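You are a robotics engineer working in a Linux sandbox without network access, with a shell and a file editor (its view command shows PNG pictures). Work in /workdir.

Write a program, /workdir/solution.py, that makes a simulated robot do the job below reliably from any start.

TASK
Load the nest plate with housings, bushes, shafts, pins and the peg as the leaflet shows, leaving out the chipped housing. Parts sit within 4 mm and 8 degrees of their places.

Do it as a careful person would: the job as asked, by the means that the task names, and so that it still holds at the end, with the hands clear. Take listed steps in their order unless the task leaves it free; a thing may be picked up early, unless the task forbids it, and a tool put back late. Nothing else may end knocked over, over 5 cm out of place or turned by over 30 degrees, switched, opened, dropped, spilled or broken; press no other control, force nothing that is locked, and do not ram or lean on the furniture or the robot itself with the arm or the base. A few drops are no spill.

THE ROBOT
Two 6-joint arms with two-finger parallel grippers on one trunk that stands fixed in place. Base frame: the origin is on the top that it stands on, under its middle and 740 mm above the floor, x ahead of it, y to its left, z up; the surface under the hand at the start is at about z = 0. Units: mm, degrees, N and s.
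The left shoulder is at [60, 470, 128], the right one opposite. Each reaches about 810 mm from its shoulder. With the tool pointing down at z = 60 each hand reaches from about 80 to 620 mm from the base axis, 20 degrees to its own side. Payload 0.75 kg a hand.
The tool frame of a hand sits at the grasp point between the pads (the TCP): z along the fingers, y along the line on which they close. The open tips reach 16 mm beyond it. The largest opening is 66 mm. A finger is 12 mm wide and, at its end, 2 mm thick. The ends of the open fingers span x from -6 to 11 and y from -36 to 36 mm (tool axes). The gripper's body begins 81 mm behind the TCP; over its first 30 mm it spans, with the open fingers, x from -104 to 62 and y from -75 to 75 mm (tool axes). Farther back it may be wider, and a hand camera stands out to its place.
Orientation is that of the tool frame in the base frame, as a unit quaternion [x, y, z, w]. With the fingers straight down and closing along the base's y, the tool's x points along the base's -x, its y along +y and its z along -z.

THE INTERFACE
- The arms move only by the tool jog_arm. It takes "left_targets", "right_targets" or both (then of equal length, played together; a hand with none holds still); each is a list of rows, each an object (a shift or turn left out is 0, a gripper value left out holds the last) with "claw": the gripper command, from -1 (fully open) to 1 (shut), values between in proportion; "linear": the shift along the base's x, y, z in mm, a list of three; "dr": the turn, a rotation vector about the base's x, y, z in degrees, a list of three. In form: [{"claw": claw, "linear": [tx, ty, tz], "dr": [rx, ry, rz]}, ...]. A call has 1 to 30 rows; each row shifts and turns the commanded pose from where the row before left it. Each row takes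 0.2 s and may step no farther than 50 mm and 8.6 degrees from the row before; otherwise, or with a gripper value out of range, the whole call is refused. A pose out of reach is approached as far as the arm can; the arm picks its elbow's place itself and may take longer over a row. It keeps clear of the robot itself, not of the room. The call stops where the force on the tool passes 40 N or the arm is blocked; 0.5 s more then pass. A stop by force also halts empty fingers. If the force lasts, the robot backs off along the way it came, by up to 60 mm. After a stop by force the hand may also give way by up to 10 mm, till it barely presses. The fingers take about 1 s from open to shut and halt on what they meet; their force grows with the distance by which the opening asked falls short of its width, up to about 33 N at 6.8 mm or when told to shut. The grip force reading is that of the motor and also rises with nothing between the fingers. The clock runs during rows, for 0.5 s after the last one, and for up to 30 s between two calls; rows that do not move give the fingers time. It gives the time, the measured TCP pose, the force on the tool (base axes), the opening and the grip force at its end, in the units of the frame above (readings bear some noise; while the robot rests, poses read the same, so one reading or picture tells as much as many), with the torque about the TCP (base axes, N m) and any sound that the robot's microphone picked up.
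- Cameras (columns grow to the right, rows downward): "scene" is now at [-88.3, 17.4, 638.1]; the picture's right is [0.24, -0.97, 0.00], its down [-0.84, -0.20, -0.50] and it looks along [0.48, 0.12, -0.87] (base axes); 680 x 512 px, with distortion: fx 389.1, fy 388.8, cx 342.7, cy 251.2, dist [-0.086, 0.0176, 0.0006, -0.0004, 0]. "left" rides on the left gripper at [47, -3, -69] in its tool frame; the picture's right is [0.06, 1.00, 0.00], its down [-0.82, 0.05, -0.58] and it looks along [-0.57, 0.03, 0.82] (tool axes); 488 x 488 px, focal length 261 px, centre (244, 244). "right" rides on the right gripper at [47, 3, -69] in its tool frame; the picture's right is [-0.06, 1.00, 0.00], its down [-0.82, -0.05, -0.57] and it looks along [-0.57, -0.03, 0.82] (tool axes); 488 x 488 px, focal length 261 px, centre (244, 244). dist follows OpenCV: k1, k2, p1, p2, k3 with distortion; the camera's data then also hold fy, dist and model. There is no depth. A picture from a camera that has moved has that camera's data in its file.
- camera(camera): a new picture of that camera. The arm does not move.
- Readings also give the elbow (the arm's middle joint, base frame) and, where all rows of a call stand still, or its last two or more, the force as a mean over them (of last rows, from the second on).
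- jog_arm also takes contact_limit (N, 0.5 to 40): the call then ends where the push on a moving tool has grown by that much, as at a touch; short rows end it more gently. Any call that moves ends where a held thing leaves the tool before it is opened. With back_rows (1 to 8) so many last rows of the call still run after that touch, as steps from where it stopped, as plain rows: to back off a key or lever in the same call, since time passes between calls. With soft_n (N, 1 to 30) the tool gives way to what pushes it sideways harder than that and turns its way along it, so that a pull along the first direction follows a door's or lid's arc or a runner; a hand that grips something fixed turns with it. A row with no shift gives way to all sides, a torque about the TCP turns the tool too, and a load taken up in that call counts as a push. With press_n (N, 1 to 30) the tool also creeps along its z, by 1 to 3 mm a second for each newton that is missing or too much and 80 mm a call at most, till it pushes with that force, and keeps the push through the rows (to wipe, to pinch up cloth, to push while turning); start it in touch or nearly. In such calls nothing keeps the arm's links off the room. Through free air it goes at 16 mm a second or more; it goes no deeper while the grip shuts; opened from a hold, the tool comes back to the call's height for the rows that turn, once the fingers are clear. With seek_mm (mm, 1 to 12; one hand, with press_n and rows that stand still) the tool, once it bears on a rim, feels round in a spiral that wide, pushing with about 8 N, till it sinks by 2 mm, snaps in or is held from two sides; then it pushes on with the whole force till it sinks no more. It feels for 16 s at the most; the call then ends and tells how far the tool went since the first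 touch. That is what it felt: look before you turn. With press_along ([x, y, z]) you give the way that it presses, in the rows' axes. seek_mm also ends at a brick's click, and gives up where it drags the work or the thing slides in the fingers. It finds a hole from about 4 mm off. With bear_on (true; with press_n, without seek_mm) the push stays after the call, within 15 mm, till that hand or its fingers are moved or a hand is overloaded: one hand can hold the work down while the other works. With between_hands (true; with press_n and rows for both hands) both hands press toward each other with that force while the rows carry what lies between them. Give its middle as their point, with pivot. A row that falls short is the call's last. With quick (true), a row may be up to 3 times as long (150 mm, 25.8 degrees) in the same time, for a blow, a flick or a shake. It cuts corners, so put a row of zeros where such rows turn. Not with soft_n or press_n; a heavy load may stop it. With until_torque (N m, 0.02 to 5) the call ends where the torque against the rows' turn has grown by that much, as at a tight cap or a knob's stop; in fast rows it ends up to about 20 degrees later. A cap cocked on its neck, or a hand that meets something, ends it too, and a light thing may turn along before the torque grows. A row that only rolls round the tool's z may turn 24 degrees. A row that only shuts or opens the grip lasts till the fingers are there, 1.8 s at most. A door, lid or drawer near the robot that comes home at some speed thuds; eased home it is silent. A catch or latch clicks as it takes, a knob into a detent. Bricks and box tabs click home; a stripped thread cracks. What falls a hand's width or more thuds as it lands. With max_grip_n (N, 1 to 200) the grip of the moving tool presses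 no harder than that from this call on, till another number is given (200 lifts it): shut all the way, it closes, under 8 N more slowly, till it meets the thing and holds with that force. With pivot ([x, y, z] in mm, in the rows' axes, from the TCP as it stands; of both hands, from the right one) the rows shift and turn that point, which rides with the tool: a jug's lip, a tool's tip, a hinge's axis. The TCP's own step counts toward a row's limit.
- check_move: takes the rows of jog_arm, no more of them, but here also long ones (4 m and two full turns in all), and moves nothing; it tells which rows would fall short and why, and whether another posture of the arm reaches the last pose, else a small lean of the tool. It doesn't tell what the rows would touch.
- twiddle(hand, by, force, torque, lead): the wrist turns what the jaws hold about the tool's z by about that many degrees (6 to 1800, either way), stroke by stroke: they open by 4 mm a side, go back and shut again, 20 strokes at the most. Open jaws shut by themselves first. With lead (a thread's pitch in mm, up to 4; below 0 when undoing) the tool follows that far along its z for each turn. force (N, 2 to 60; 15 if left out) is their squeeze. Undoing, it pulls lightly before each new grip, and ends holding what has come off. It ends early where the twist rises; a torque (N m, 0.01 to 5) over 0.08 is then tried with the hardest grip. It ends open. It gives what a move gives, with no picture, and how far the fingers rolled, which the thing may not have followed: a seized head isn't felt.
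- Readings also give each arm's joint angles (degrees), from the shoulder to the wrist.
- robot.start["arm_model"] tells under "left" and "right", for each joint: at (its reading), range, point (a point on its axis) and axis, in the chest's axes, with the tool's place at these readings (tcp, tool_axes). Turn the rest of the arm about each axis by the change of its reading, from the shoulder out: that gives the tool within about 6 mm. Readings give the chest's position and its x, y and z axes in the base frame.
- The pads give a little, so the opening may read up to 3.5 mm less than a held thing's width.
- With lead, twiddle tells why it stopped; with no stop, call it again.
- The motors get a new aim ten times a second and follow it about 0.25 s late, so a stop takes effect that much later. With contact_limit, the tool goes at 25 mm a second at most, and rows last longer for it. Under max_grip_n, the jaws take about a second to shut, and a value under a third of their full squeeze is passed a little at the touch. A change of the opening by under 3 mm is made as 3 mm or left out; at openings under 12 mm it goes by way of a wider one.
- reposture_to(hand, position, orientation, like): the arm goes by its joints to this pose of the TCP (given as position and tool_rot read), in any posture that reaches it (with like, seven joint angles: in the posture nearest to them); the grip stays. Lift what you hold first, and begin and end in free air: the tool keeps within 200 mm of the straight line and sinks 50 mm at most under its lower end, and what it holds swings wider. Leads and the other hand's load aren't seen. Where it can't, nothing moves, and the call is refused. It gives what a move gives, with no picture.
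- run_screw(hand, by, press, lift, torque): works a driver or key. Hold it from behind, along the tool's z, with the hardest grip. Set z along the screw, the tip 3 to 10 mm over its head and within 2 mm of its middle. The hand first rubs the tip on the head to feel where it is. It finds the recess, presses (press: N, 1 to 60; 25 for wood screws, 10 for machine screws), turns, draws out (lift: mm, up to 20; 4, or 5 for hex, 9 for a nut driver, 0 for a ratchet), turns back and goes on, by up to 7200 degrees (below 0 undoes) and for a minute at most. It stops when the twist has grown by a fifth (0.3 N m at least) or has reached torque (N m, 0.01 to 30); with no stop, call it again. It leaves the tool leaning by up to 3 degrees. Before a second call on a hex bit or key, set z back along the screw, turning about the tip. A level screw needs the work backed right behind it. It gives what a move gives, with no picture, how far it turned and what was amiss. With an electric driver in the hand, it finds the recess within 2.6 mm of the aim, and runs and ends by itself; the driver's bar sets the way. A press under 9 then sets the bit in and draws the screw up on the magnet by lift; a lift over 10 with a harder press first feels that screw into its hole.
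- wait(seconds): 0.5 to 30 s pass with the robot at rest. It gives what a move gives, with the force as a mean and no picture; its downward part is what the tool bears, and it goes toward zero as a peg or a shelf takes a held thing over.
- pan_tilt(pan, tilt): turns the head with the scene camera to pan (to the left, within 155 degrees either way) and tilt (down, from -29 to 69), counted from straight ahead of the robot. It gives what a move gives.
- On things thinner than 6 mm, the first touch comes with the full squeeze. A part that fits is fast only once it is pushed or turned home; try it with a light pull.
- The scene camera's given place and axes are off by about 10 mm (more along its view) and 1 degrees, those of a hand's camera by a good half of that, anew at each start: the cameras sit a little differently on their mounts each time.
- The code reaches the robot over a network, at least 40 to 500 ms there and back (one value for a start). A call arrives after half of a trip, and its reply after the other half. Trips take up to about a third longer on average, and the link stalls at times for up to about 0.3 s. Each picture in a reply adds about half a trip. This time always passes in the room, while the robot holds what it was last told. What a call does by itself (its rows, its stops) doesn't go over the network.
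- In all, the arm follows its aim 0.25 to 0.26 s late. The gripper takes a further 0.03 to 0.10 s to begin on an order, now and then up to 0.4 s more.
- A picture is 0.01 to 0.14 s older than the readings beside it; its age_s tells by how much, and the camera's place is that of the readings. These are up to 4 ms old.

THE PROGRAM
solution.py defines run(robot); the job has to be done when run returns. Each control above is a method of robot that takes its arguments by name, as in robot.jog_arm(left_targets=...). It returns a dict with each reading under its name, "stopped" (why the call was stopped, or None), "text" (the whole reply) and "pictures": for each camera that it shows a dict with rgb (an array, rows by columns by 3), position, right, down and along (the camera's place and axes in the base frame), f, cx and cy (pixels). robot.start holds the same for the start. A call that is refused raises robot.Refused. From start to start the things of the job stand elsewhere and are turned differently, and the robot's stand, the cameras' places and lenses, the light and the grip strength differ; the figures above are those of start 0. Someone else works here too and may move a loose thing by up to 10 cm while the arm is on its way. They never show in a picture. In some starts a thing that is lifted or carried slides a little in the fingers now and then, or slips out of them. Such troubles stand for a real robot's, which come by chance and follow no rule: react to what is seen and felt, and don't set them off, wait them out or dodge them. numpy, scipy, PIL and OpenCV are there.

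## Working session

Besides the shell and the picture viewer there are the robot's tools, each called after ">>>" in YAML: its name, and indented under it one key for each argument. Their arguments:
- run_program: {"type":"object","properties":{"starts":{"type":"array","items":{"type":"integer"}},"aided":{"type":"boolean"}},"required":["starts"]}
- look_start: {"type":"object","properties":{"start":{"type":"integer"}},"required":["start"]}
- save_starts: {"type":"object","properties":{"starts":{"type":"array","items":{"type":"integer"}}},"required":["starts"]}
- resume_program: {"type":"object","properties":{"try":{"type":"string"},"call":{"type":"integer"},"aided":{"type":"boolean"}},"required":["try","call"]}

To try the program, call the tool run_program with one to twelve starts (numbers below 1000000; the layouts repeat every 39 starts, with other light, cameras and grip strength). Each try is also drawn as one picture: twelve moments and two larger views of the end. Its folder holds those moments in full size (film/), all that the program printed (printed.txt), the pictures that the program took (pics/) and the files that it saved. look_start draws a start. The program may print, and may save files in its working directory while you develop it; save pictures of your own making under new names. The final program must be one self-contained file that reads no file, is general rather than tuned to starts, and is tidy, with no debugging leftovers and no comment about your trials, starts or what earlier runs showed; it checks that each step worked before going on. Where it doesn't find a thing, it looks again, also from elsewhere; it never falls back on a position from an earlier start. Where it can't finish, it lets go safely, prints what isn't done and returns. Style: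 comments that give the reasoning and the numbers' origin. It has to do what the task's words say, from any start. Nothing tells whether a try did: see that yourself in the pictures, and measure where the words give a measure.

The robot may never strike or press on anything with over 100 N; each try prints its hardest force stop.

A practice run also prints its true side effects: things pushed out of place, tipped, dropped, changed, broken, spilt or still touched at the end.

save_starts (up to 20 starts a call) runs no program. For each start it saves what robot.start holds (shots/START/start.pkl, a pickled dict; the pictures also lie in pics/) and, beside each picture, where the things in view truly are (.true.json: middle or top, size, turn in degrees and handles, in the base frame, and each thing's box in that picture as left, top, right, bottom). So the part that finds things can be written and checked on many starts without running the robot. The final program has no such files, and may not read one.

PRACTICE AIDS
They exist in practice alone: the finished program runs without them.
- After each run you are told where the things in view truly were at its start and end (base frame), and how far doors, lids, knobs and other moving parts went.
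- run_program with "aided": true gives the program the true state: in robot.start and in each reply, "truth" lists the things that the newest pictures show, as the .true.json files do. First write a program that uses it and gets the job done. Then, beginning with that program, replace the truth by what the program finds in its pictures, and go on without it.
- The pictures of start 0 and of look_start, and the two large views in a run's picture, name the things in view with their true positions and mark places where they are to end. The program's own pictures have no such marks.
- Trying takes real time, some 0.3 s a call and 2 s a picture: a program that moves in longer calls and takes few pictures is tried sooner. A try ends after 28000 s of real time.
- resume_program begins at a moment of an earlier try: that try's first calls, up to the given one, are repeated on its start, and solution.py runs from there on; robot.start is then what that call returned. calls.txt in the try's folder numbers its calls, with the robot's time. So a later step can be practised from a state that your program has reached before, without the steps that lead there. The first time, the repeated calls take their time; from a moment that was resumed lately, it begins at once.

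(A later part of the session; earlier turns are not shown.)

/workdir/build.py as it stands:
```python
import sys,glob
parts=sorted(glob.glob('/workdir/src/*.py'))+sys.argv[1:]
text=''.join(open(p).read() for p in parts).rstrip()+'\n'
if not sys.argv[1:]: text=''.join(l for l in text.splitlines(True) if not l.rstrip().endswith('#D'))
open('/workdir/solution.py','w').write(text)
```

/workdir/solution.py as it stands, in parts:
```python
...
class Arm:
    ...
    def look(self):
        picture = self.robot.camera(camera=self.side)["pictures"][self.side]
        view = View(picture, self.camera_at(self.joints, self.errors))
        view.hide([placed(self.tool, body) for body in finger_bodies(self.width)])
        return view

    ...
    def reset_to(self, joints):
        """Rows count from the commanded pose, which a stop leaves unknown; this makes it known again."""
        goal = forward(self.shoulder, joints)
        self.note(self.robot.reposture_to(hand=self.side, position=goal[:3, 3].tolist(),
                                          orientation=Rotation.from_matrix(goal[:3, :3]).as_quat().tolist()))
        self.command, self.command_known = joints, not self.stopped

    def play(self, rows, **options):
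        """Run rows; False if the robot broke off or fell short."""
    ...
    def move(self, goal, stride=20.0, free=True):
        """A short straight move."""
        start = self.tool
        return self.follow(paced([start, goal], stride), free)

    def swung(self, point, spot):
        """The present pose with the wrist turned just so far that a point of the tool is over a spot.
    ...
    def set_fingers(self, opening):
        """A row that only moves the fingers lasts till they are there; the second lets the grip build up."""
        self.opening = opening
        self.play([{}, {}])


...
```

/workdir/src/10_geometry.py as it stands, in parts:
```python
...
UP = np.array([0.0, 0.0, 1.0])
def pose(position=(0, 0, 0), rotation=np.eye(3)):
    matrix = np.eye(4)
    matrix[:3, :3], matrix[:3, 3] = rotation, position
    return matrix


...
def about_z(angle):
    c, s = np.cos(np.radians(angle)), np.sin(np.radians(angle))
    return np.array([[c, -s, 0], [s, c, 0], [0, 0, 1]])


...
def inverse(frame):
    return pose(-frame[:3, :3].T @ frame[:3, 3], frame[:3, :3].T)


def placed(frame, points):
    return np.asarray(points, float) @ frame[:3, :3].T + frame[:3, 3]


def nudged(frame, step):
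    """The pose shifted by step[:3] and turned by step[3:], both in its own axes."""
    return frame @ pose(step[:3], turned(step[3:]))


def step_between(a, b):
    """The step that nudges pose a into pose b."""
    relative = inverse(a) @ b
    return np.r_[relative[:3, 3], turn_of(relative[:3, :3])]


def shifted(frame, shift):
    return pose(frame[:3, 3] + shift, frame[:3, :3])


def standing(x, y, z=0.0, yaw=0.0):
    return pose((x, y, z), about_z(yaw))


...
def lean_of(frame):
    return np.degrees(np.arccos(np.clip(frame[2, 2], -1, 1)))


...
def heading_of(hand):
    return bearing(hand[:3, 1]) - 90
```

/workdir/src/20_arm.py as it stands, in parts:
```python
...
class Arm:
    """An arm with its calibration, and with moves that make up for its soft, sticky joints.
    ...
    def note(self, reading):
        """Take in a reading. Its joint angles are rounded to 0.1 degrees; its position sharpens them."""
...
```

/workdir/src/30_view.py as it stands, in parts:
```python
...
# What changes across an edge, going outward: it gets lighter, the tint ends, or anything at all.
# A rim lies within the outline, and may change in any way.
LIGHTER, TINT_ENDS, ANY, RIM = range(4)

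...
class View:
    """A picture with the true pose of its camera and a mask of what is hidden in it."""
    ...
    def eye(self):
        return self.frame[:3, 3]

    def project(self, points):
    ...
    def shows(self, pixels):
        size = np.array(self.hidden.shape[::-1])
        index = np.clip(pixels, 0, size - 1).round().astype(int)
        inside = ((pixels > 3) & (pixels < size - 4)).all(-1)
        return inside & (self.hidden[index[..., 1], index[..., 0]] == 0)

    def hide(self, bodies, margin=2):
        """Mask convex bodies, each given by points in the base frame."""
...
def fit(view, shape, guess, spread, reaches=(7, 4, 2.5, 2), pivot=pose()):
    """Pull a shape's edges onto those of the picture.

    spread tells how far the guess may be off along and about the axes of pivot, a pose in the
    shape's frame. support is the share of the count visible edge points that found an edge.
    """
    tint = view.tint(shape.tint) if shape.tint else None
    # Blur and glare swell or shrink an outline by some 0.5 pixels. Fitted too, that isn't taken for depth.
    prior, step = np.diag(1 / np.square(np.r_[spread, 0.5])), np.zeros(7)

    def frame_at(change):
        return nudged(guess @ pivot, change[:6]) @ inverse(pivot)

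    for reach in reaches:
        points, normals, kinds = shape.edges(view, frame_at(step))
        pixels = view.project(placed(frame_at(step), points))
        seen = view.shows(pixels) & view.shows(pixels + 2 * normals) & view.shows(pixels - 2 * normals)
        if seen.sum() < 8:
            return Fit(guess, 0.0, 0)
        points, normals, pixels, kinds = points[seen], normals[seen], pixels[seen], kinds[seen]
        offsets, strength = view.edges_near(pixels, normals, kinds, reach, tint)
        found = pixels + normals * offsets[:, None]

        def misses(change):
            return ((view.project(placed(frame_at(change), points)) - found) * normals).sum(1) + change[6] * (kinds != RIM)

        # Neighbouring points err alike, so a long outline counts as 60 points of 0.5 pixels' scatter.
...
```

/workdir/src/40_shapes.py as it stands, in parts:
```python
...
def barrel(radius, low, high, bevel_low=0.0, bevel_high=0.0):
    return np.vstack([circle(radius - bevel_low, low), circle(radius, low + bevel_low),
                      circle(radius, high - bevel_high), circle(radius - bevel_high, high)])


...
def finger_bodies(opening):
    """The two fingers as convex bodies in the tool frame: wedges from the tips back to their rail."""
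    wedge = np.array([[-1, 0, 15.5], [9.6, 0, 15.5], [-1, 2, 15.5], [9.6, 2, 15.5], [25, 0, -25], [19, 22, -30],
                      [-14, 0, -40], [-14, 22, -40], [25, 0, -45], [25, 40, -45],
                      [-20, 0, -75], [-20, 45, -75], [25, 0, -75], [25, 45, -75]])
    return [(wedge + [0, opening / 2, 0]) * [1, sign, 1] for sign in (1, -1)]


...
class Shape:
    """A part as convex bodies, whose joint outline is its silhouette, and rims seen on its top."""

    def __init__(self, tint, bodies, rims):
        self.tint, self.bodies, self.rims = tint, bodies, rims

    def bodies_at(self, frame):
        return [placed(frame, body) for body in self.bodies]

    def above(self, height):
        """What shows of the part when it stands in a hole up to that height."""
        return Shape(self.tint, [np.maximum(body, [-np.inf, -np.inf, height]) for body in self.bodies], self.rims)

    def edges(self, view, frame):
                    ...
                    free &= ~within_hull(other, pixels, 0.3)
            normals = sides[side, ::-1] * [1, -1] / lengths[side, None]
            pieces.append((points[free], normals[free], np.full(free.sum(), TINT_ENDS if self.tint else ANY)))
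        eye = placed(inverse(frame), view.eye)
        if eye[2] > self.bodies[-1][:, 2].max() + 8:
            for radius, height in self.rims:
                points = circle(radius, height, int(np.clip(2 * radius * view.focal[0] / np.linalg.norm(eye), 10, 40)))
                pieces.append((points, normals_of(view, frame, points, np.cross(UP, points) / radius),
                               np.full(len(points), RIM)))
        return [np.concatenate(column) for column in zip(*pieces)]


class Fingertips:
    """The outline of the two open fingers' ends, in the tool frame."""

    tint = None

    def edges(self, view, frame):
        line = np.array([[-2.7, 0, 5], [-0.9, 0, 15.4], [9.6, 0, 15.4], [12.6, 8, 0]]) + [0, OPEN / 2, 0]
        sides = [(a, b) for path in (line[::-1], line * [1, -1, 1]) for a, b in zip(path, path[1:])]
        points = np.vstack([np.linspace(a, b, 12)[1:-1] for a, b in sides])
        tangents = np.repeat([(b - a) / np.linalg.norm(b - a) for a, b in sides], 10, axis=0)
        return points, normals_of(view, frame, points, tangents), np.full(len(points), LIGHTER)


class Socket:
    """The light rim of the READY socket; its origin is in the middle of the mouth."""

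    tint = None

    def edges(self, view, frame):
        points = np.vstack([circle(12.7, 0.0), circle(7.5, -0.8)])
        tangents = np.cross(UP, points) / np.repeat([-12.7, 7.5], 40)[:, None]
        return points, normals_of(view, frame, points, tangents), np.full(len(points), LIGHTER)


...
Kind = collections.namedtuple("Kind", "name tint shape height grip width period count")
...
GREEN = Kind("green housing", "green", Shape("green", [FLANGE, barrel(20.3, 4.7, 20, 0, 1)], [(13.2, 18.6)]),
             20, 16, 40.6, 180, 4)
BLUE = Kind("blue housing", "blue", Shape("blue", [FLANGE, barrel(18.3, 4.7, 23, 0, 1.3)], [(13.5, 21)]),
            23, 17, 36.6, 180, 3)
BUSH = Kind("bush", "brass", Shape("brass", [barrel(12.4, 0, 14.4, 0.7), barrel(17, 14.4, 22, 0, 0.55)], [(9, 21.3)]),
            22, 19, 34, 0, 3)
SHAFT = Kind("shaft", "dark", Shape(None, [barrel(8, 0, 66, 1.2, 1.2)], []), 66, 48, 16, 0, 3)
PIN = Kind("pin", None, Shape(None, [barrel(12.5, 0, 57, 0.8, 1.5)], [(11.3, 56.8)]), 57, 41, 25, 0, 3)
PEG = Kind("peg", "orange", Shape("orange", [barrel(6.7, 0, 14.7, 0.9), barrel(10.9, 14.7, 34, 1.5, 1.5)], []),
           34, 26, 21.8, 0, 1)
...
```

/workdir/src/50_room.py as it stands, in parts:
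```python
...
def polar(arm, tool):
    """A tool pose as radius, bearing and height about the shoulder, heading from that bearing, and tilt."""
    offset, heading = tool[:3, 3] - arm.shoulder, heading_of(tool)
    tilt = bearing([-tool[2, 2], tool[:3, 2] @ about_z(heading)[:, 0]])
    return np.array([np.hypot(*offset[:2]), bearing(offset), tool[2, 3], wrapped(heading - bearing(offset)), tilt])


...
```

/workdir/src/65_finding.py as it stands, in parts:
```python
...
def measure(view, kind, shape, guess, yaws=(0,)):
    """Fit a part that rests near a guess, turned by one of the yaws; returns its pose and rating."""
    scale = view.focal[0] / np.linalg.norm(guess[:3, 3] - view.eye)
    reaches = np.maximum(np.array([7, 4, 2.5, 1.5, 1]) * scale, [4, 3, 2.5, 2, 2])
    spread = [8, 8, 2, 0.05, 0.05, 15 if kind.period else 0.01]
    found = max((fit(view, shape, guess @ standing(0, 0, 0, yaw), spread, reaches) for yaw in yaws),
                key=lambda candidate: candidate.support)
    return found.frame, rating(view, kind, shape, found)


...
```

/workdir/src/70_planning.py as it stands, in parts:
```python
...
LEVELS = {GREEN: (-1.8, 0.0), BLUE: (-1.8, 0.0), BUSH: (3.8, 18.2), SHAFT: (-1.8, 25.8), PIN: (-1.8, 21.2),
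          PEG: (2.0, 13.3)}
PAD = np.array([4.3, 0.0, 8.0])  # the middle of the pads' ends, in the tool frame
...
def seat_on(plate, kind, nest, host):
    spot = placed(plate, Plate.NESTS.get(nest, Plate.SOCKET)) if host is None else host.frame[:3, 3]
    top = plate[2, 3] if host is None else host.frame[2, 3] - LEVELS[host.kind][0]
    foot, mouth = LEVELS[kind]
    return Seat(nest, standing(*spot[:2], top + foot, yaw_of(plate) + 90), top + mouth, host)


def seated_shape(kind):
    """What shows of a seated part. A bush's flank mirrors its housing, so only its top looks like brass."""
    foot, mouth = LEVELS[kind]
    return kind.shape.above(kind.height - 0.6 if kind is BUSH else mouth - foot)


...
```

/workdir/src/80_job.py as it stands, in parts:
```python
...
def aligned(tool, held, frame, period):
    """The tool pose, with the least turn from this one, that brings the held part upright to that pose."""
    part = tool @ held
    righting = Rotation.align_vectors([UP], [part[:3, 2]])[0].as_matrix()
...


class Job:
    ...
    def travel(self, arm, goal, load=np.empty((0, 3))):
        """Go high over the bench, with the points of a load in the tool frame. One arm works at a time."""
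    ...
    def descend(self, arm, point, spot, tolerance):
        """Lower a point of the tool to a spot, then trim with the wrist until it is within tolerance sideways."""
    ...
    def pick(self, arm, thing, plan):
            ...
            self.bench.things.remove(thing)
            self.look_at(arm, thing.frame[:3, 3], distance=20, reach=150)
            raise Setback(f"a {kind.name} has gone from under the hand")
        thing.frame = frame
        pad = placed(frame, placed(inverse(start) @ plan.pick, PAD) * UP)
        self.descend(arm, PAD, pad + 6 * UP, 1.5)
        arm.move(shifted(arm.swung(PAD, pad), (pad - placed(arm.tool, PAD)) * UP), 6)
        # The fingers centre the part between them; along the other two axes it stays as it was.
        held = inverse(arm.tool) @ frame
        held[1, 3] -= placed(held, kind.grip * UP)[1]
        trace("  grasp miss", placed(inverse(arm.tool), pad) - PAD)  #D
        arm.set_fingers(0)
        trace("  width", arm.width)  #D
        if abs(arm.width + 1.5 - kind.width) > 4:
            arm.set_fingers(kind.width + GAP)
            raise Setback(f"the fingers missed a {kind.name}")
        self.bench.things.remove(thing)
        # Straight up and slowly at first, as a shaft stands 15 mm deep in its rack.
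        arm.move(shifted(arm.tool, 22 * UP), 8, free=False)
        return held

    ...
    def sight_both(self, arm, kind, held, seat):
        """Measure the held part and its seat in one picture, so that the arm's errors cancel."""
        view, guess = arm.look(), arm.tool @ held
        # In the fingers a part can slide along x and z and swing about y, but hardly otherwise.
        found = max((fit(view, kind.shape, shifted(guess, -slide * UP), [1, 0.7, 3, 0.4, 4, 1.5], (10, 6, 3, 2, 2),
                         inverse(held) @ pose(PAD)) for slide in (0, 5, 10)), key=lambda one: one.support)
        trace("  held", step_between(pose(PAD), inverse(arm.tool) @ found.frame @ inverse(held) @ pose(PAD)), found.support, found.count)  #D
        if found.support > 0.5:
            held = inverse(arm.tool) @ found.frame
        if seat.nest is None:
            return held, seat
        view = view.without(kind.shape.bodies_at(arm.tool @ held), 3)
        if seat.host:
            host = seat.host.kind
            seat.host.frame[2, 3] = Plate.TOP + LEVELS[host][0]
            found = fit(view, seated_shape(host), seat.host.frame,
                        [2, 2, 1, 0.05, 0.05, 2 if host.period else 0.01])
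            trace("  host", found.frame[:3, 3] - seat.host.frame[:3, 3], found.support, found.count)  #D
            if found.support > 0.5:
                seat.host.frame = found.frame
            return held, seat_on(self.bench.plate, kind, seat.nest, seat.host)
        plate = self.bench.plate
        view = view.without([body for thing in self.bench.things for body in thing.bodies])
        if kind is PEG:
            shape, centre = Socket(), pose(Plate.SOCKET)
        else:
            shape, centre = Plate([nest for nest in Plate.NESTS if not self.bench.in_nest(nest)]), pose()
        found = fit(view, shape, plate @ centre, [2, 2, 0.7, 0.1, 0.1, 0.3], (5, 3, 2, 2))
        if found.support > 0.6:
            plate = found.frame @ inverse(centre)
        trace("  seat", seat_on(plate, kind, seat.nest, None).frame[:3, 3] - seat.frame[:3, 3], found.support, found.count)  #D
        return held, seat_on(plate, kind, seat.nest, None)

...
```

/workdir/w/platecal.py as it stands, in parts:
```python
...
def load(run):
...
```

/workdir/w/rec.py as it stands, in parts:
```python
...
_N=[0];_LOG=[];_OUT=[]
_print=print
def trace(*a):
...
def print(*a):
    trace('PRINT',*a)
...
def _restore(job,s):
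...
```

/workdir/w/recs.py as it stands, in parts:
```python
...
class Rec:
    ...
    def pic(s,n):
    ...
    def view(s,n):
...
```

```bash
cd /workdir && python3 - <<'E'
def sub(f,a,b,n=1):
    s=open(f).read(); assert a in s,(f,a); open(f,'w').write(s.replace(a,b) if n==0 else s.replace(a,b,n))
f='src/30_view.py'
sub(f,'''# A rim lies within the outline, and may change in any way.
LIGHTER, TINT_ENDS, ANY, RIM = range(4)''','''LIGHTER, TINT_ENDS, ANY = range(3)''')
sub(f,'''    # Blur and glare swell or shrink an outline by some 0.5 pixels. Fitted too, that isn't taken for depth.
    prior, step = np.diag(1 / np.square(np.r_[spread, 0.5])), np.zeros(7)

    def frame_at(change):
        return nudged(guess @ pivot, change[:6]) @ inverse(pivot)
''','''    # Blur and glare make a part look a little stouter or slimmer. That is fitted too, lest it be taken for depth.
    prior, step = np.diag(1 / np.square(np.r_[spread, shape.swell])), np.zeros(7)

    def frame_at(change):
        return nudged(guess @ pivot, change[:6]) @ inverse(pivot)

    def pixels_at(change):
        return view.project(placed(frame_at(change), points * (1 + change[6] / 100 * (1 - UP))))
''')
sub(f,"        pixels = view.project(placed(frame_at(step), points))\n        seen = view.shows(pixels) & view.shows(pixels + 2","        pixels = pixels_at(step)\n        seen = view.shows(pixels) & view.shows(pixels + 2")
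sub(f,'''            return ((view.project(placed(frame_at(change), points)) - found) * normals).sum(1) + change[6] * (kinds != RIM)
''','''            return ((pixels_at(change) - found) * normals).sum(1)
''')
f='src/40_shapes.py'
sub(f,"np.full(len(points), RIM)","np.full(len(points), ANY)")
sub(f,'''rims seen on its top."""
''','''rims seen on its top."""

    swell = 2.5  # per cent
''')
sub(f,'''in the tool frame."""

    tint = None
''','''in the tool frame."""

    tint, swell = None, 0.01
''')
sub(f,'''middle of the mouth."""

    tint = None
''','''middle of the mouth."""

    tint, swell = None, 2.5
''')
sub(f,'''    tint = None
    TOP''','''    tint, swell = None, 0.01
    TOP''')
sub('src/65_finding.py',"spread = [8, 8, 2, 0.05","spread = [8, 8, 0.3, 0.05")
E
cat > w/picks.py <<'E'
# cache of picks: kind, close view, thing guess, tools at grasp, held views
exec(open('/workdir/w/recs.py').read())
import re
KINDS={k.name:k for k in (GREEN,BLUE,BUSH,SHAFT,PIN,PEG)}
def picks(run):
    R=Rec(run);out=[];errs={v[1]:v[5] for v in R.views.values()}
    def tool(n,side):
        a=Arm(FakeRobot,side);a.errors=errs[side];a.note(R.log[n-1][2]);return a.tool
    for l in open(R.dir+'/trace.txt'):
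        m=re.match(r'\[(\d+)\] +(.*)',l)
        if not m: continue
        n,t=int(m.group(1)),m.group(2)
        m=re.match(r'(green housing|blue housing|bush|shaft|pin|peg) (left|right).*-> (.*)',t)
        if m: P=dict(run=run,kind=m.group(1),side=m.group(2),nest=m.group(3),held=[],ins=[],n=n)
        elif t.startswith('close look'): P['close']=(n,R.pic(n),R.views[n])
        elif t.startswith('grasp miss'): P['before']=tool(n,P['side'])
        elif t.startswith('width'): P['after']=tool(n,P['side']);P['width']=float(t.split()[1]);out.append(P)
        elif t.startswith('held'): P['held'].append((n,R.pic(n),R.views[n]))
        elif t.startswith('inserted'): P['ins'].append((n,tool(n-1,P['side']),tool(n,P['side']),float(t.split()[-1])))
        elif t.startswith('confirm'): P['confirm']=(n,R.pic(n),R.views[n])
    return out
def mkview(e):
    n,p,(_,side,frame,tool,w,*_2)=e
    v=View(p,frame);v.hide([placed(tool,b) for b in finger_bodies(w)]);v.tool=tool;v.n=n;return v
if __name__=='__main__':
    pickle.dump([p for s in (5,6,7,8,9,10) for p in picks(f'010_start{s}')],open('/workdir/w/picks.pkl','wb'))
E
python3 w/picks.py; ls -la w/picks.pkl
cat > w/t6.py <<'E'
__name__='x';exec(open('/workdir/w/picks.py').read())
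PK=pickle.load(open('/workdir/w/picks.pkl','rb'))
TOPF=Shape(None,[barrel(17,21.4,22,0,.55)],[])
def pickpose(P,k,shape=None):
    v=mkview(P['close']);c=placed(P['before'],PAD);z=5 if c[2]-k.grip>3.3 and k is SHAFT else 0
    sh=shape or (k.shape.above(15) if z else k.shape)
    f,r=measure(v,k,sh,standing(*c[:2],z,heading_of(P['before'])),range(0,180,15) if k.period else (0,))
    return f,r,v
def heldfit(v,k,held,shape,sp=(.5,.5,4,.4,3,1.5)):
    g=v.tool@held
    piv=inverse(g)@pose(placed(v.tool,PAD),about_z(heading_of(v.tool)))
    f=max((fit(v,shape,shifted(g,-s*UP),sp,(6,3,2,2),piv) for s in (0,3,6,9)),key=lambda o:o.support)
    return f,step_between(g@piv,f.frame@piv),placed(inverse(piv),f.frame[:3,3]@np.eye(3)*0)[0]
if len(sys.argv)>1:
  for P in PK:
    k=KINDS[P['kind']]
    if k.name.split()[0] not in sys.argv[1:]: continue
    f,r,v=pickpose(P,k)
    held=inverse(P['after'])@f;held[1,3]-=placed(held,k.grip*UP)[1]
    s=f"{P['run'][9:]:>2} {P['n']:3} {P['side'][0]} t{polar(Arm(FakeRobot,P['side']),P['after'])[4]:3.0f} r{r:.2f} w{P['width']} cr{step_between(P['before'],P['after'])[[0,2]].round(1)}"
    for e in P['held'][:3]:
        v=mkview(e);h,st,_=heldfit(v,k,held,TOPF if k is BUSH else k.shape)
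        s+=f" |{st[0]:5.1f}{st[1]:5.1f}{st[2]:5.1f}{st[4]:5.1f} s{h.support:.2f}"
    print(s)
E
python3 w/t6.py bush; python3 w/t6.py shaft
```

```text
-rw-r--r-- 1 agent agent 392014758 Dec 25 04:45 w/picks.pkl
 5 185 r t -0 r0.75 w32.4 cr[0.7 1.3] |  0.1  0.0 -1.1  0.6 s1.00 | -0.1  0.0 -1.3  0.1 s0.97 | -0.1  0.0 -1.2 -0.1 s0.97
 5 208 r t  0 r0.66 w33.2 cr[0.3 0.3] | -0.1 -0.1 -1.8  0.6 s0.99 | -0.1 -0.1 -1.7  0.9 s0.99 | -0.1 -0.1 -1.7  1.0 s0.96
 5 231 r t 30 r0.79 w33.2 cr[-0.   0.2] |  0.2 -0.0 -0.4  1.2 s0.98 |  0.2 -0.1 -0.3  0.9 s0.97 |  0.2 -0.0 -0.3  0.7 s0.97
 6 181 r t 16 r0.71 w32.9 cr[-0.4  0.4] | -0.0 -0.0 -0.4  0.1 s1.00 | -0.0  0.0 -0.3  0.0 s0.99 | -0.0  0.0 -0.3 -0.2 s1.00
 6 206 r t 12 r0.66 w33.1 cr[1.5 0.4] | -0.1 -0.1 -0.0 -0.2 s0.82 | -0.1 -0.1  0.0 -0.4 s0.86 | -0.1 -0.1 -0.1 -0.9 s0.89
 6 231 l t 30 r0.74 w32.9 cr[0.1 0.3] |  0.2 -0.1 -0.3  0.7 s0.99 |  0.1  0.0 -0.3  1.0 s0.89 |  0.1  0.0 -0.3  0.9 s0.97
 7 184 r t -1 r0.65 w32.4 cr[0.2 0.1] | -0.1 -0.3 -0.5  0.1 s0.94 | -0.1 -0.3 -0.5  0.2 s1.00 | -0.1 -0.4 -0.7 -0.6 s1.00
 7 265 r t -1 r0.65 w32.1 cr[-0.   0.1] |  0.1 -0.3 -0.2  0.2 s1.00 | -0.1 -0.3 -0.6 -0.3 s1.00 | -0.2 -0.3 -0.5  0.0 s1.00
 7 369 r t -1 r0.67 w32.6 cr[0.5 1.3] | -0.0 -0.3  0.1 -0.2 s1.00 | -0.0 -0.3 -0.0  0.1 s1.00 | -0.0 -0.3  0.0 -0.3 s0.98
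 8 228 l t  1 r0.65 w30.8 cr[-0.8 -0.1] | -0.1 -0.1  1.1 -0.3 s0.98 | -0.1 -0.1  1.1  0.1 s1.00 | -0.0 -0.1  1.2 -0.3 s1.00
 8 310 l t  0 r0.67 w32.2 cr[0.  0.1] | -0.4  0.0  1.2 -0.1 s0.98 | -0.1 -0.0  1.6  0.1 s1.00 | -0.2 -0.0  2.7  7.7 s1.00
 8 416 r t 30 r0.81 w32.4 cr[ 0.7 -0. ] |  0.1 -0.4 -0.4  1.8 s0.84 |  0.1 -0.4 -0.4  1.8 s0.83 |  0.1  0.1 -0.6  0.3 s0.82
 9 170 l t -0 r0.63 w33.0 cr[0.3 0.8] | -0.2  0.2 -0.6  0.2 s1.00 | -0.2  0.2 -0.6  0.2 s1.00 | -0.2  0.2 -0.6  0.1 s1.00
 9 193 l t 15 r0.68 w32.5 cr[0.4 0.3] | -0.0  0.1 -0.0  0.3 s1.00 | -0.0  0.1 -0.0  0.2 s1.00 | -0.0  0.1 -0.0  0.2 s1.00
 9 216 r t 15 r0.74 w32.2 cr[-0.1  0.4] |  0.0 -0.0 -0.1  0.7 s0.96 |  0.0 -0.0 -0.1  0.5 s0.98 |  0.0  0.0 -0.0  0.1 s1.00
10 175 l t 15 r0.74 w32.8 cr[-0.1  0.6] | -0.1  0.2  0.0  0.2 s0.98 | -0.1  0.2  0.0 -0.0 s0.95 | -0.1  0.2 -0.0  0.1 s1.00
10 210 r t 30 r0.68 w33.3 cr[0.7 0.5] |  0.0 -0.1 -0.1  0.7 s0.94 |  0.0 -0.1 -0.1  1.0 s0.90 | -0.0 -0.1 -0.1  1.1 s0.90
10 238 l t 29 r0.64 w33.1 cr[0.3 0.4] | -0.1  0.0 -0.4  0.0 s0.91 |  0.0  0.0  0.0  0.7 s0.93 |  0.0 -0.0  0.0  0.8 s0.95
 5 255 r t  0 r0.71 w14.8 cr[0.5 1. ] |  0.0 -0.2 -0.4  0.0 s0.93 |  0.1 -0.1 -0.5  0.5 s0.96 |  0.1 -0.2 -0.6  0.3 s0.96
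 5 293 r t -1 r0.69 w14.8 cr[0.3 0.7] |  0.1 -0.0 -0.3  0.2 s1.00 |  0.0 -0.1 -0.4  0.3 s1.00 |  0.1 -0.1 -0.6  0.1 s0.95
 5 330 r t 30 r0.79 w15.2 cr[0.7 0.5] |  0.2 -0.0 -0.2 -1.2 s0.97 |  0.2 -0.0 -0.2 -1.2 s0.99 |  0.1 -0.0 -0.1  0.7 s0.84
 6 258 r t 15 r0.78 w15.0 cr[0.2 0.1] |  0.1 -0.1 -0.4 -0.0 s0.90 |  0.0 -0.1 -0.3 -0.0 s0.95 |  0.2  0.0 -0.4  0.5 s0.99
 6 285 r t 15 r0.75 w14.7 cr[0.1 0.4] |  0.1 -0.1 -0.4 -0.0 s0.94 |  0.0 -0.1 -0.3  0.1 s0.97 |  0.0 -0.1 -0.3  0.3 s0.92
 6 310 r t -0 r0.77 w14.7 cr[-0.6  0.8] |  0.1 -0.1 -0.4  0.1 s1.00 |  0.1 -0.1 -0.4  0.2 s1.00
 6 330 l t -0 r0.99 w15.0 cr[0.1 0.2] |  0.1  0.0 -0.5  0.3 s0.98 |  0.1  0.1 -0.6  0.5 s0.96 |  0.1  0.1 -0.6  0.6 s0.94
 7 450 r t -1 r0.80 w14.9 cr[0.  0.2] |  0.1 -0.1  0.0  0.4 s1.00 |  0.0 -0.2  0.1  0.4 s0.96 | -0.1 -0.2  0.2 -1.5 s0.90
 7 484 r t -0 r0.84 w14.9 cr[0.3 0.3] | -0.0 -0.2 -0.4  0.3 s0.96 | -0.0 -0.3 -0.4  0.4 s0.96 | -0.1 -0.3 -0.3  0.4 s0.96
 8 497 r t 29 r0.77 w15.0 cr[-0.1  0.3] |  0.1 -0.0 -0.5 -0.4 s0.99 |  0.1 -0.0 -0.5 -0.5 s0.97 |  0.1  0.0 -0.5 -0.1 s0.97
 8 522 l t 29 r0.71 w15.0 cr[0.6 0.6] |  0.1  0.0  2.4  0.9 s0.94 |  0.1  0.0  2.3  0.7 s0.95 | -0.1 -0.0 -0.2  8.7 s0.87
 8 550 r t -0 r0.75 w15.0 cr[0.2 1. ] |  0.1 -0.0 -0.1  0.2 s1.00 |  0.1 -0.1 -0.1  0.2 s1.00
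 8 572 l t  0 r0.97 w15.0 cr[0.1 0.2] | -0.0 -0.2  0.6  0.3 s0.96 |  0.1  0.1  0.8  0.9 s0.94 | -0.0  0.1  1.0 -2.2 s0.76
 9 242 r t 15 r0.75 w15.0 cr[-0.   0.6] |  0.1 -0.2 -0.0  0.0 s0.97 |  0.2  0.0 -0.0  0.3 s0.97 |  0.2  0.1 -0.1  0.3 s0.98
 9 268 r t 30 r0.89 w15.0 cr[0.4 0.1] |  0.1  0.1 -0.5 -1.0 s0.89 | -0.1  0.1 -0.4 -1.3 s0.97 |  0.1 -0.2 -0.4 -0.6 s0.83
 9 291 l t 30 r0.84 w15.0 cr[1.2 1.9] |  0.1 -0.0 -2.6 -0.9 s0.99 |  0.1  0.1 -2.6 -0.9 s0.95 |  0.1  0.1 -2.5 -0.8 s0.97
10 262 r t 31 r0.74 w15.0 cr[0.3 0.1] |  0.0 -0.1 -0.2 -0.0 s0.99 | -0.0 -0.1 -0.2 -0.1 s0.97 |  0.0 -0.0 -0.3  0.0 s0.95
10 298 r t -0 r0.70 w15.0 cr[-0.   0.3] |  0.0 -0.1 -0.4  0.3 s1.00 |  0.0 -0.1 -0.4  0.3 s1.00
10 319 l t -0 r1.00 w15.0 cr[0.5 2.7] |  0.1  0.2 -0.2  0.4 s0.93 | -0.0  0.0 -0.3  0.3 s0.98 |  0.1  0.1 -0.4  0.7 s0.94
10 342 r t -0 r0.72 w15.1 cr[0.3 1. ] |  0.0 -0.0 -0.4  0.1 s1.00 |  0.0 -0.0 -0.5  0.2 s1.00
10 363 l t -1 r1.00 w15.0 cr[0.8 1. ] |  0.0 -0.1 -0.4  0.7 s1.00 | -0.0 -0.1 -0.3  0.7 s0.98 |  0.1 -0.1 -0.4  1.1 s1.00
```

```bash
cd /workdir && python3 w/t6.py pin peg | cut -c1-140; python3 w/t6.py green blue | awk '{print}' | cut -c1-140 | awk 'NR%3==0'
```

```text
 5 380 r t  0 r0.82 w24.0 cr[0.7 0.7] | -0.2 -0.1  0.4  0.1 s0.84 | -0.1 -0.1  0.2  0.1 s0.94 | -0.1 -0.1  0.2  0.2 s0.93
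 5 412 r t 16 r0.81 w23.6 cr[-0.   0.9] |  0.1 -0.1 -0.3  0.0 s0.90 |  0.2 -0.1 -0.4  0.0 s0.90 |  0.1 -0.1 -0.3  0.0 s0.82
 5 437 r t 15 r0.86 w23.6 cr[-0.2  0.5] |  0.3 -0.0 -0.9 -0.0 s0.94 |  0.3 -0.1 -0.9  0.0 s0.93 |  0.5 -0.1 -1.0 -0.0 s0.95
 5 461 r t 30 r0.96 w20.4 cr[0.6 0.5] |  0.6  0.0 -0.7  0.7 s1.00 |  0.6 -0.1 -0.6  0.9 s0.93 |  0.5 -0.1 -0.7  0.6 s0.88
 6 353 r t -0 r0.75 w23.7 cr[0.4 0.8] | -0.3 -0.2 -0.4  0.1 s0.80 | -0.3 -0.2 -0.4  0.1 s0.91 | -0.1 -0.1 -0.7  0.2 s0.93
 6 376 l t 14 r0.77 w23.7 cr[0.  0.8] |  0.0 -0.0  0.0  0.2 s0.93 | -0.0  0.1  0.1  0.0 s0.92 |  0.1  0.0 -0.0  0.1 s0.96
 6 399 l t -0 r0.41 w23.7 cr[-0.1  0.2] |  0.1  0.1  0.2  0.1 s0.96 |  0.1  0.1  0.3  0.1 s0.95 |  0.2  0.1  0.1  0.2 s0.95
 6 422 r t -1 r1.00 w20.5 cr[1.  1.4] |  0.1 -0.1 -0.8  0.7 s0.98 |  0.1 -0.0  0.1  1.7 s0.91 | -0.1 -0.0  0.2  1.2 s0.96
 7 513 r t  0 r0.85 w23.7 cr[-0.1  0.5] | -0.2 -0.2  0.9  0.0 s0.89 | -0.0 -0.2  0.7  0.1 s0.90 | -0.1 -0.3  0.8  0.0 s0.97
 7 537 r t 15 r0.77 w23.7 cr[0.5 1.1] | -0.2 -0.1  0.2 -0.1 s0.90 | -0.0 -0.2  0.0 -0.0 s0.96 | -0.0 -0.3 -0.0 -0.0 s0.98
 7 561 l t 15 r0.78 w23.8 cr[0.6 1.3] | -0.3  0.1  0.2  0.4 s0.94 | -0.3  0.2  0.3  0.3 s1.00 | -0.4  0.2  0.3  0.3 s1.00
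 7 585 r t 15 r0.97 w20.5 cr[0.5 0.4] |  0.0 -0.3 -0.2  1.7 s1.00 | -0.1 -0.3 -0.2  1.4 s0.96 |  0.0 -0.4 -0.2  1.7 s1.00
 8 598 r t 15 r0.85 w23.6 cr[0.3 1.3] |  0.6  0.0 -3.9 -0.5 s0.93 |  0.4  0.1 -3.8 -0.5 s0.93 |  0.5  0.1 -3.8 -0.5 s0.96
 8 622 r t  0 r0.90 w23.6 cr[0.4 0.8] | -0.2  0.1 -0.6  0.3 s0.98 | -0.2  0.0 -0.8  0.3 s0.99 | -0.2  0.0 -0.8  0.3 s0.95
 8 658 l t -0 r0.61 w23.6 cr[0.1 0.3] | -0.5 -0.0  2.0 -0.1 s0.98 | -0.5  0.0  2.1 -0.1 s0.97 | -0.4  0.0  1.9  0.0 s0.97
 8 712 l t  0 r1.00 w20.4 cr[1.  2.3] |  0.1  0.1 -0.7  1.1 s1.00 |  0.2  0.1 -0.9  0.8 s1.00 |  0.2  0.1 -0.9  1.1 s1.00
 9 314 r t 15 r0.83 w23.8 cr[-0.4  0.2] |  0.1 -0.0 -0.5 -0.1 s0.96 | -0.0 -0.0 -0.3 -0.0 s0.87 | -0.1  0.1 -0.3 -0.1 s0.92
 9 340 l t 30 r0.78 w23.8 cr[1.7 1.2] |  0.3  0.2 -0.3  0.1 s0.99 |  0.3  0.2 -0.3  0.1 s1.00 |  0.4  0.1 -0.3  0.1 s1.00
 9 369 r t 30 r0.82 w23.5 cr[-0.1  0.3] | -0.0  0.0  0.2  0.0 s0.92 | -0.0 -0.0  0.2  0.1 s0.93 | -0.1 -0.0  0.2  0.0 s0.98
 9 393 r t  0 r1.00 w20.0 cr[0.4 1.2] |  0.1 -0.1 -1.1  0.6 s1.00 | -0.1 -0.1  0.0  0.8 s0.95 |  0.1 -0.1 -0.1  1.6 s1.00
10 389 l t  0 r0.65 w23.8 cr[0.6 1.2] | -0.4  0.1  0.1  0.3 s0.95 | -0.3  0.1 -0.1  0.3 s0.94 | -0.2  0.1 -0.2  0.4 s0.93
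10 422 l t 14 r0.69 w24.1 cr[1.  1.9] | -0.2  0.0  0.7  0.3 s0.96 | -0.1 -0.1  0.6  0.2 s0.95 | -0.0 -0.1  0.6  0.2 s0.95
10 447 r t 15 r0.85 w23.8 cr[0.1 0.1] | -0.2 -0.1  0.2 -0.0 s0.93 | -0.3 -0.0  0.3  0.0 s0.93 | -0.3 -0.0  0.3 -0.1 s0.95
10 473 r t 15 r0.98 w20.5 cr[0.1 0.2] |  0.1 -0.1 -0.7  1.9 s0.95 |  0.0 -0.1 -0.7  1.4 s1.00 | -0.0 -0.1 -0.6  1.1 s1.00
 5  82 l t 30 r0.93 w39.6 cr[1.2 0.3] | -0.2 -0.1 -0.2 -0.6 s0.89 | -0.5 -0.0  0.3  0.9 s0.98 | -0.3  0.1  0.1  0.7 s0.95
 5 161 l t 29 r0.89 w35.2 cr[1.8 0.6] | -0.0  0.3 -0.5 -2.2 s0.72 | -0.2  0.1 -0.0  0.4 s0.74 | -0.2  0.0 -0.0  0.1 s0.81
 6  81 l t 14 r0.83 w39.3 cr[0.9 1. ] | -0.0 -0.0 -0.2 -0.4 s0.90 |  0.0  0.0 -0.4 -1.3 s0.95 |  0.3 -0.1 -0.5 -0.5 s0.97
 6 152 l t -0 r0.96 w35.2 cr[-0.9  0. ] | -0.8  0.0  1.1  0.2 s0.96 | -0.5  0.0  0.5  0.1 s0.91 |  0.2  0.2 -0.7 -0.3 s0.92
 7  84 r t -0 r0.90 w39.8 cr[1. 2.] | -0.4 -0.2 -0.6 -0.5 s0.98 | -0.3 -0.3 -0.9 -1.0 s0.92 | -0.5 -0.3 -0.6 -1.1 s0.89
 7 160 l t 15 r0.96 w35.8 cr[0.7 1.3] | -0.1  0.1 -0.6  0.9 s0.89 | -0.0  0.2 -0.7  0.7 s0.95 | -0.1  0.1 -0.7  0.7 s0.95
 8  83 l t  0 r0.87 w40.0 cr[0.1 0.9] | -0.5 -0.1  0.7 -0.8 s0.87 | -0.5 -0.2  0.5 -1.2 s0.89 | -0.7 -0.2  1.1 -1.7 s0.88
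 8 151 l t  0 r0.98 w35.4 cr[0.  0.4] | -0.3  0.0 -4.7 -0.1 s0.98
 9  76 l t  0 r0.85 w39.8 cr[0.1 0.7] | -0.2 -0.1 -0.1  0.7 s0.93 | -0.4 -0.0 -0.2 -0.3 s0.90 | -0.3  0.2 -0.4 -1.0 s0.86
 9 142 l t  0 r0.96 w35.8 cr[0.1 1. ] | -0.6  0.1  0.6  0.5 s0.95 | -0.6  0.1  0.5  0.5 s0.99 | -0.4  0.1  0.3  0.4 s0.98
10  79 l t -1 r0.91 w40.0 cr[0.5 0.6] | -0.2  0.1 -0.1 -0.3 s0.91 |  0.2  0.1 -0.7 -0.5 s0.96 |  0.2  0.1 -0.6 -0.0 s0.93
10 150 l t 30 r0.82 w35.9 cr[0.6 0.3] |  0.0  0.1 -1.1  1.0 s0.87 | -0.0  0.1 -1.0  0.9 s0.88 |  0.0  0.0 -1.1  1.0 s0.86
```

```bash
cd /workdir
python3 - <<'E'
def sub(f,a,b,n=1):
    s=open(f).read(); assert a in s,(f,a); open(f,'w').write(s.replace(a,b) if n==0 else s.replace(a,b,n))
f='src/80_job.py'
s=open(f).read()
a=s.index("        view, guess = arm.look(), arm.tool @ held");b=s.index("        if seat.nest is None:\n            return held, seat\n")
s=s[:a]+'''        view, guess = arm.look(), arm.tool @ self.taken
        # In the fingers a part can slide down and swing about the closing line, but hardly move otherwise.
        pivot = inverse(guess) @ standing(*placed(arm.tool, PAD), heading_of(arm.tool))
        found = max((fit(view, BUSH_TOP if kind is BUSH else kind.shape, shifted(guess, -slide * UP),
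                         [0.5, 0.5, 4, 0.4, 3, 1.5], (6, 3, 2, 2), pivot) for slide in (0, 3, 6, 9)),
                    key=lambda one: one.support)
        trace("  held", step_between(guess @ pivot, found.frame @ pivot), found.support, found.count)  #D
        if found.support > 0.5:
            held = inverse(arm.tool) @ found.frame
'''+s[b:]
s=s.replace('''        held = inverse(arm.tool) @ frame
        held[1, 3] -= placed(held, kind.grip * UP)[1]
        trace("  grasp miss", placed(inverse(arm.tool), pad) - PAD)  #D
        arm.set_fingers(0)
''','''        trace("  grasp miss", placed(inverse(arm.tool), pad) - PAD)  #D
        before = arm.tool
        arm.set_fingers(0)
        self.taken = held = inverse(nudged(before, 0.7 * step_between(before, arm.tool))) @ frame
        held[1, 3] -= placed(held, kind.grip * UP)[1]
''')
s=s.replace("[2, 2, 1, 0.05, 0.05, 2 if host.period","[2, 2, 0.3, 0.05, 0.05, 2 if host.period").replace("[2, 2, 0.7, 0.1, 0.1, 0.3]","[2, 2, 0.3, 0.1, 0.1, 0.3]")
open(f,'w').write(s)
sub('src/40_shapes.py','SHAFT = Kind(','''# Near the plate a bush's flank mirrors other colours; only its top still looks like itself.
BUSH_TOP = Shape(None, [barrel(17, 21.4, 22, 0, 0.55)], [])
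SHAFT = Kind(''')
sub('src/70_planning.py','''    """What shows of a seated part. A bush's flank mirrors its housing, so only its top looks like brass."""
    foot, mouth = LEVELS[kind]
    return kind.shape.above(kind.height - 0.6 if kind is BUSH else mouth - foot)''','''    foot, mouth = LEVELS[kind]
    return BUSH_TOP if kind is BUSH else kind.shape.above(mouth - foot)''')
E
cat > w/state.py <<'E'
# python3 w/state.py extra.py|- RUN:CALL ...: solution.py that goes on from those states (for resume_program)
import sys,pickle,glob,os,base64
out={}
for a in sys.argv[2:]:
    r,n=a.split(':');n=int(n)
    d=glob.glob(f'/workdir/runs/{r}*')[0]
    S=pickle.load(open(d+'/states.pkl','rb'));assert n in S,sorted(S)
    calls=[l.split() for l in open(d+'/calls.txt') if l.split() and l.split()[0].isdigit()]
    out[float([c for c in calls if int(c[0])==n][0][1])]=(n,S[n])
os.system('cd /workdir && python3 build.py w/rec.py')
extra=open(sys.argv[1]).read() if sys.argv[1]!='-' else ''
open('/workdir/solution.py','a').write(f'''
import base64
_S=pickle.loads(base64.b64decode({base64.b64encode(pickle.dumps(out))!r}))
def _su(job):
    t=job.robot.start.get("t");n,s=_S[min(_S,key=lambda k:abs(k-t)) if t else list(_S)[0]]
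    _N[0]=n;_restore(job,s)
Job.set_up=_su
_note=Arm.note
def _n(self,r):
    if self.side+"_width" in r: _note(self,r)
    else: self.joints=np.zeros(6)
Arm.note=_n
'''+extra)
print(list(out))
E
cat > w/ex4.py <<'E'
class _Done(Exception): pass
def _place(self,arm,thing,held,seat,plan):
    kind=thing.kind
    load=np.vstack(kind.shape.bodies_at(held))
    tool=aligned(plan.place,held,seat.frame,seat.nest and kind.period)
    self.travel(arm,above(tool,seat.frame[2,3]),load)
    held,seat=self.sight_both(arm,kind,held,seat)
    H=about_z(heading_of(arm.tool))
    def hover(off):
        nonlocal held,seat
        arm.move(shifted(aligned(arm.tool,held,seat.frame,0),(seat.mouth+16-seat.frame[2,3])*UP))
        if not arm.command_known: arm.reset_to(arm.command)
        held,seat=self.sight_both(arm,kind,held,seat)
        goal=seat.frame[:3,3]+H@[*off,0]
        self.descend(arm,held[:3,3],np.r_[goal[:2],seat.mouth+5],.5)
        return goal
    def rel(): return H.T@(placed(arm.tool,held[:3,3])-np.r_[seat.frame[:2,3],seat.mouth])
    for off in ((0,0),(0,.8),(0,-.8),(.8,0),(-.8,0),(0,1.6),(0,-1.6),(1.6,0),(-1.6,0),(0,2.4),(2.4,0),(-2.4,0)):
        goal=hover(off);a=rel()
        arm.move(shifted(arm.swung(held[:3,3],goal),(seat.mouth-7-placed(arm.tool,held[:3,3])[2])*UP),4,free=False)
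        _print(off,a.round(1),rel().round(1),np.round(_LOG[-1][2][arm.side+'_wrist_force']))
        arm.move(shifted(arm.tool,10*UP),8,free=False)
    for off in ((3,0),(0,-3),(-2.5,1.5)):
        goal=hover(off);a=rel();t0=_LOG[-1][2]['t']
        arm.play([{}]*3,press_n=6,seek_mm=5,press_along=[0,0,-1])
        r=_LOG[-1][2];_print('seek',off,a.round(1),rel().round(1),round(r['t']-t0,1),r['stopped'],[l[:200] for l in r['text'].split('\n') if ':' not in l[:24] or 'seek' in l or 'felt' in l])
        trace(r['text']);arm.look()
        arm.move(shifted(arm.tool,(8-rel()[2])*UP),8,free=False)
    raise _Done
Job.place=_place
E
python3 w/state.py w/ex4.py 010_start7:184 010_start5:255 010_start10:473
```

```text
[285.2, 417.9, 960.9]
```

>>> resume_program:
  try: "runs/010_start7"
  call: 184

```text
start 7: the program ran to its end; ended at 485 s after 124 calls; force stops 0; side effects: np bush is still touched; picture: runs/011_start7/film.png
truly, at the start (base frame, mm): printed housing middle [129.0, 38.0, 10.0], turned -161.0 degrees; printed housing middle [81.0, 255.0, 12.0], turned -55.0 degrees; flanged bush middle [396.0, -230.0, 11.0], turned 54.0 degrees; steel shaft middle [219.0, -272.0, 38.0], turned -92.0 degrees; thick pin middle [113.0, -322.0, 29.0], turned -88.0 degrees; printed housing middle [273.0, 408.0, 10.0], turned -28.0 degrees; printed housing middle [456.0, 517.0, 12.0], turned -3.0 degrees; flanged bush middle [332.0, -465.0, 11.0], turned 41.0 degrees; steel shaft middle [217.0, -327.0, 38.0], turned -92.0 degrees; thick pin middle [434.0, -147.0, 29.0], turned -62.0 degrees; printed housing middle [431.0, 390.0, 10.0], turned 16.0 degrees; printed housing middle [168.0, 296.0, 12.0], turned 90.0 degrees; flanged bush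 middle [356.0, -353.0, 11.0], turned 164.0 degrees; steel shaft middle [214.0, -383.0, 38.0], turned -92.0 degrees; thick pin middle [125.0, -112.0, 29.0], turned 111.0 degrees; ready peg middle [385.0, 10.0, 17.0], turned -171.0 degrees
truly, at the end (base frame, mm): printed housing middle [319.0, -58.0, 24.0], turned -90.0 degrees; printed housing middle [232.0, 111.0, 26.0], turned -90.0 degrees; flanged bush middle [396.0, -230.0, 11.0], turned 54.0 degrees; steel shaft middle [219.0, -272.0, 38.0], turned -92.0 degrees; thick pin middle [113.0, -322.0, 29.0], turned -88.0 degrees; printed housing middle [233.0, 26.0, 24.0], turned -90.0 degrees; printed housing middle [233.0, -59.0, 26.0], turned -90.0 degrees; flanged bush middle [300.0, -47.0, 56.0], turned 105.0 degrees; steel shaft middle [217.0, -327.0, 38.0], turned -92.0 degrees; thick pin middle [434.0, -147.0, 29.0], turned -62.0 degrees; printed housing middle [317.0, 111.0, 24.0], turned -90.0 degrees; printed housing middle [317.0, 27.0, 26.0], turned 90.0 degrees; flanged bush middle [356.0, -353.0, 11.0], turned 164.0 degrees; steel shaft middle [214.0, -383.0, 38.0], turned -92.0 degrees; thick pin middle [125.0, -112.0, 29.0], turned 111.0 degrees; ready peg middle [385.0, 10.0, 17.0], turned -171.0 degrees
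(0, 0) [0.1 0.  4.2] [-1.   0.2 -8.2] [0. 0. 1.]
(0, 0.8) [-0.4  0.6  3.4] [ 0.   0.1 -8.9] [0. 1. 2.]
(0, -0.8) [-0.5 -1.1  1.1] [-0.9 -0.4 -6.7] [1. 0. 1.]
(0.8, 0) [ 0.9 -0.4  0.7] [ 1.1 -0.7 -7.8] [1. 1. 2.]
(-0.8, 0) [-0.9 -0.2  2.7] [ 0.5 -0.2 -6.9] [0. 1. 2.]
(0, 1.6) [-0.1  2.2  1.9] [ 1.4  1.7 -0.9] [ 2.  2. 11.]
(0, -1.6) [-0.3 -1.4  3.6] [ 0.2 -1.7 -5.6] [0. 2. 2.]
(1.6, 0) [ 1.8 -0.3  5.3] [ 2.7 -0.4 -1.9] [ 1.  0. 12.]
(-1.6, 0) [-1.7 -0.3  3.8] [ 0.2 -0.4 -2. ] [2. 3. 8.]
(0, 2.4) [-0.1  2.   2.7] [-0.2  1.7 -6.5] [ 1. -0.  1.]
(2.4, 0) [2.8 0.2 4.3] [ 4.9  0.1 -0.9] [-0.  0. 11.]
(-2.4, 0) [-3.   0.4  4.2] [ 0.1  0.5 -2. ] [0. 2. 8.]
seek (3, 0) [ 2.7 -0.2  2.7] [ 1.2 -9.2 -0.9] 12.5 None ["right joints allow a turn about the tool's z of: [170.0, -170.0]", 'the right tool went since the first touch: [4.2, -9.2, -0.6]']
seek (0, -3) [-0.1 -4.   2.2] [  3.4   2.1 -10. ] 10.4 stopped in row 3 (right hand): it sank and bears again, or is held from two sides; the commanded pose is now the measured one ["right joints allow a turn about the tool's z of: [170.0, -170.0]", 'the right tool went since the first touch: [-5.3, 2.7, -9.0]', 'stopped in row 3 (right hand): it sank and bears again, or is held from two sides; the commanded pose is now the measured one']
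seek (-2.5, 1.5) [-2.6  1.9 -0.4] [  0.2   1.2 -10.4] 18.0 None ["right joints allow a turn about the tool's z of: [170.0, -170.0]", 'the right tool went since the first touch: [-0.7, 0.3, -0.1]']
Traceback (most recent call last):
  File "solution.py", line 1522, in run
    try: _run(_Rec(robot))
         ~~~~^^^^^^^^^^^^^
  File "solution.py", line 1477, in run
    job.do_step(*step)
    ~~~~~~~~~~~^^^^^^^
  File "solution.py", line 1460, in do_step
    self.place(arm, thing, self.pick(arm, thing, plan), seat, plan)
    ~~~~~~~~~~^^^^^^^^^^^^^^^^^^^^^^^^^^^^^^^^^^^^^^^^^^^^^^^^^^^^^
  File "solution.py", line 1568, in _place
    raise _Done
<run_path>._Done
```

```bash
cd /workdir && python3 - <<'E'
s=open('w/ex4.py').read()
a=s.index("    for off in ((3,0)");b=s.index("    raise _Done")
s=s[:a]+s[b:]
s=s.replace("""        _print(off,a.round(1),rel().round(1),np.round(_LOG[-1][2][arm.side+'_wrist_force']))
        arm.move(shifted(arm.tool,10*UP),8,free=False)
""","""        b=rel();F=np.round(_LOG[-1][2][arm.side+'_wrist_force']);c=''
        if b[2]<-3.5:
            arm.move(shifted(arm.swung(held[:3,3],goal),(goal[2]-1-placed(arm.tool,held[:3,3])[2])*UP),4,free=False);c=rel().round(1),np.round(_LOG[-1][2][arm.side+'_wrist_force'])
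        _print(off,a.round(1),b.round(1),F,*c,round(lean_of(arm.tool@held),1))
        arm.move(shifted(arm.tool,(8-rel()[2])*UP),8,free=False)
""").replace("((0,0),(0,.8),(0,-.8),(.8,0),(-.8,0),(0,1.6),(0,-1.6),(1.6,0),(-1.6,0),(0,2.4),(2.4,0),(-2.4,0))","((0,0),(0,0),(0,.8),(0,-.8),(.8,0),(-.8,0),(0,1.6),(0,-1.6),(1.6,0),(-1.6,0),(0,0))")
s=s.replace("    raise _Done","    Job.do_step=lambda *a:None;Job.park=lambda *a:None;raise _Done")+"""
_r2=_run
def _run(robot):
    try: _r2(robot)
    except _Done: pass
"""
open('w/ex4.py','w').write(s)
s=open('w/state.py').read()
open('w/state.py','w').write(s)
E
cat >> w/ex4.py <<'E'
_ds=Job.do_step
def _d(self,kind,*a):
    if kind is {330:SHAFT,473:PEG}[min((330,473),key=lambda n:abs(n-_N[0]))]: _ds(self,kind,*a)
Job.do_step=_d
E
python3 w/state.py w/ex4.py 010_start5:330 010_start10:473
```

```text
[528.6, 960.9]
```

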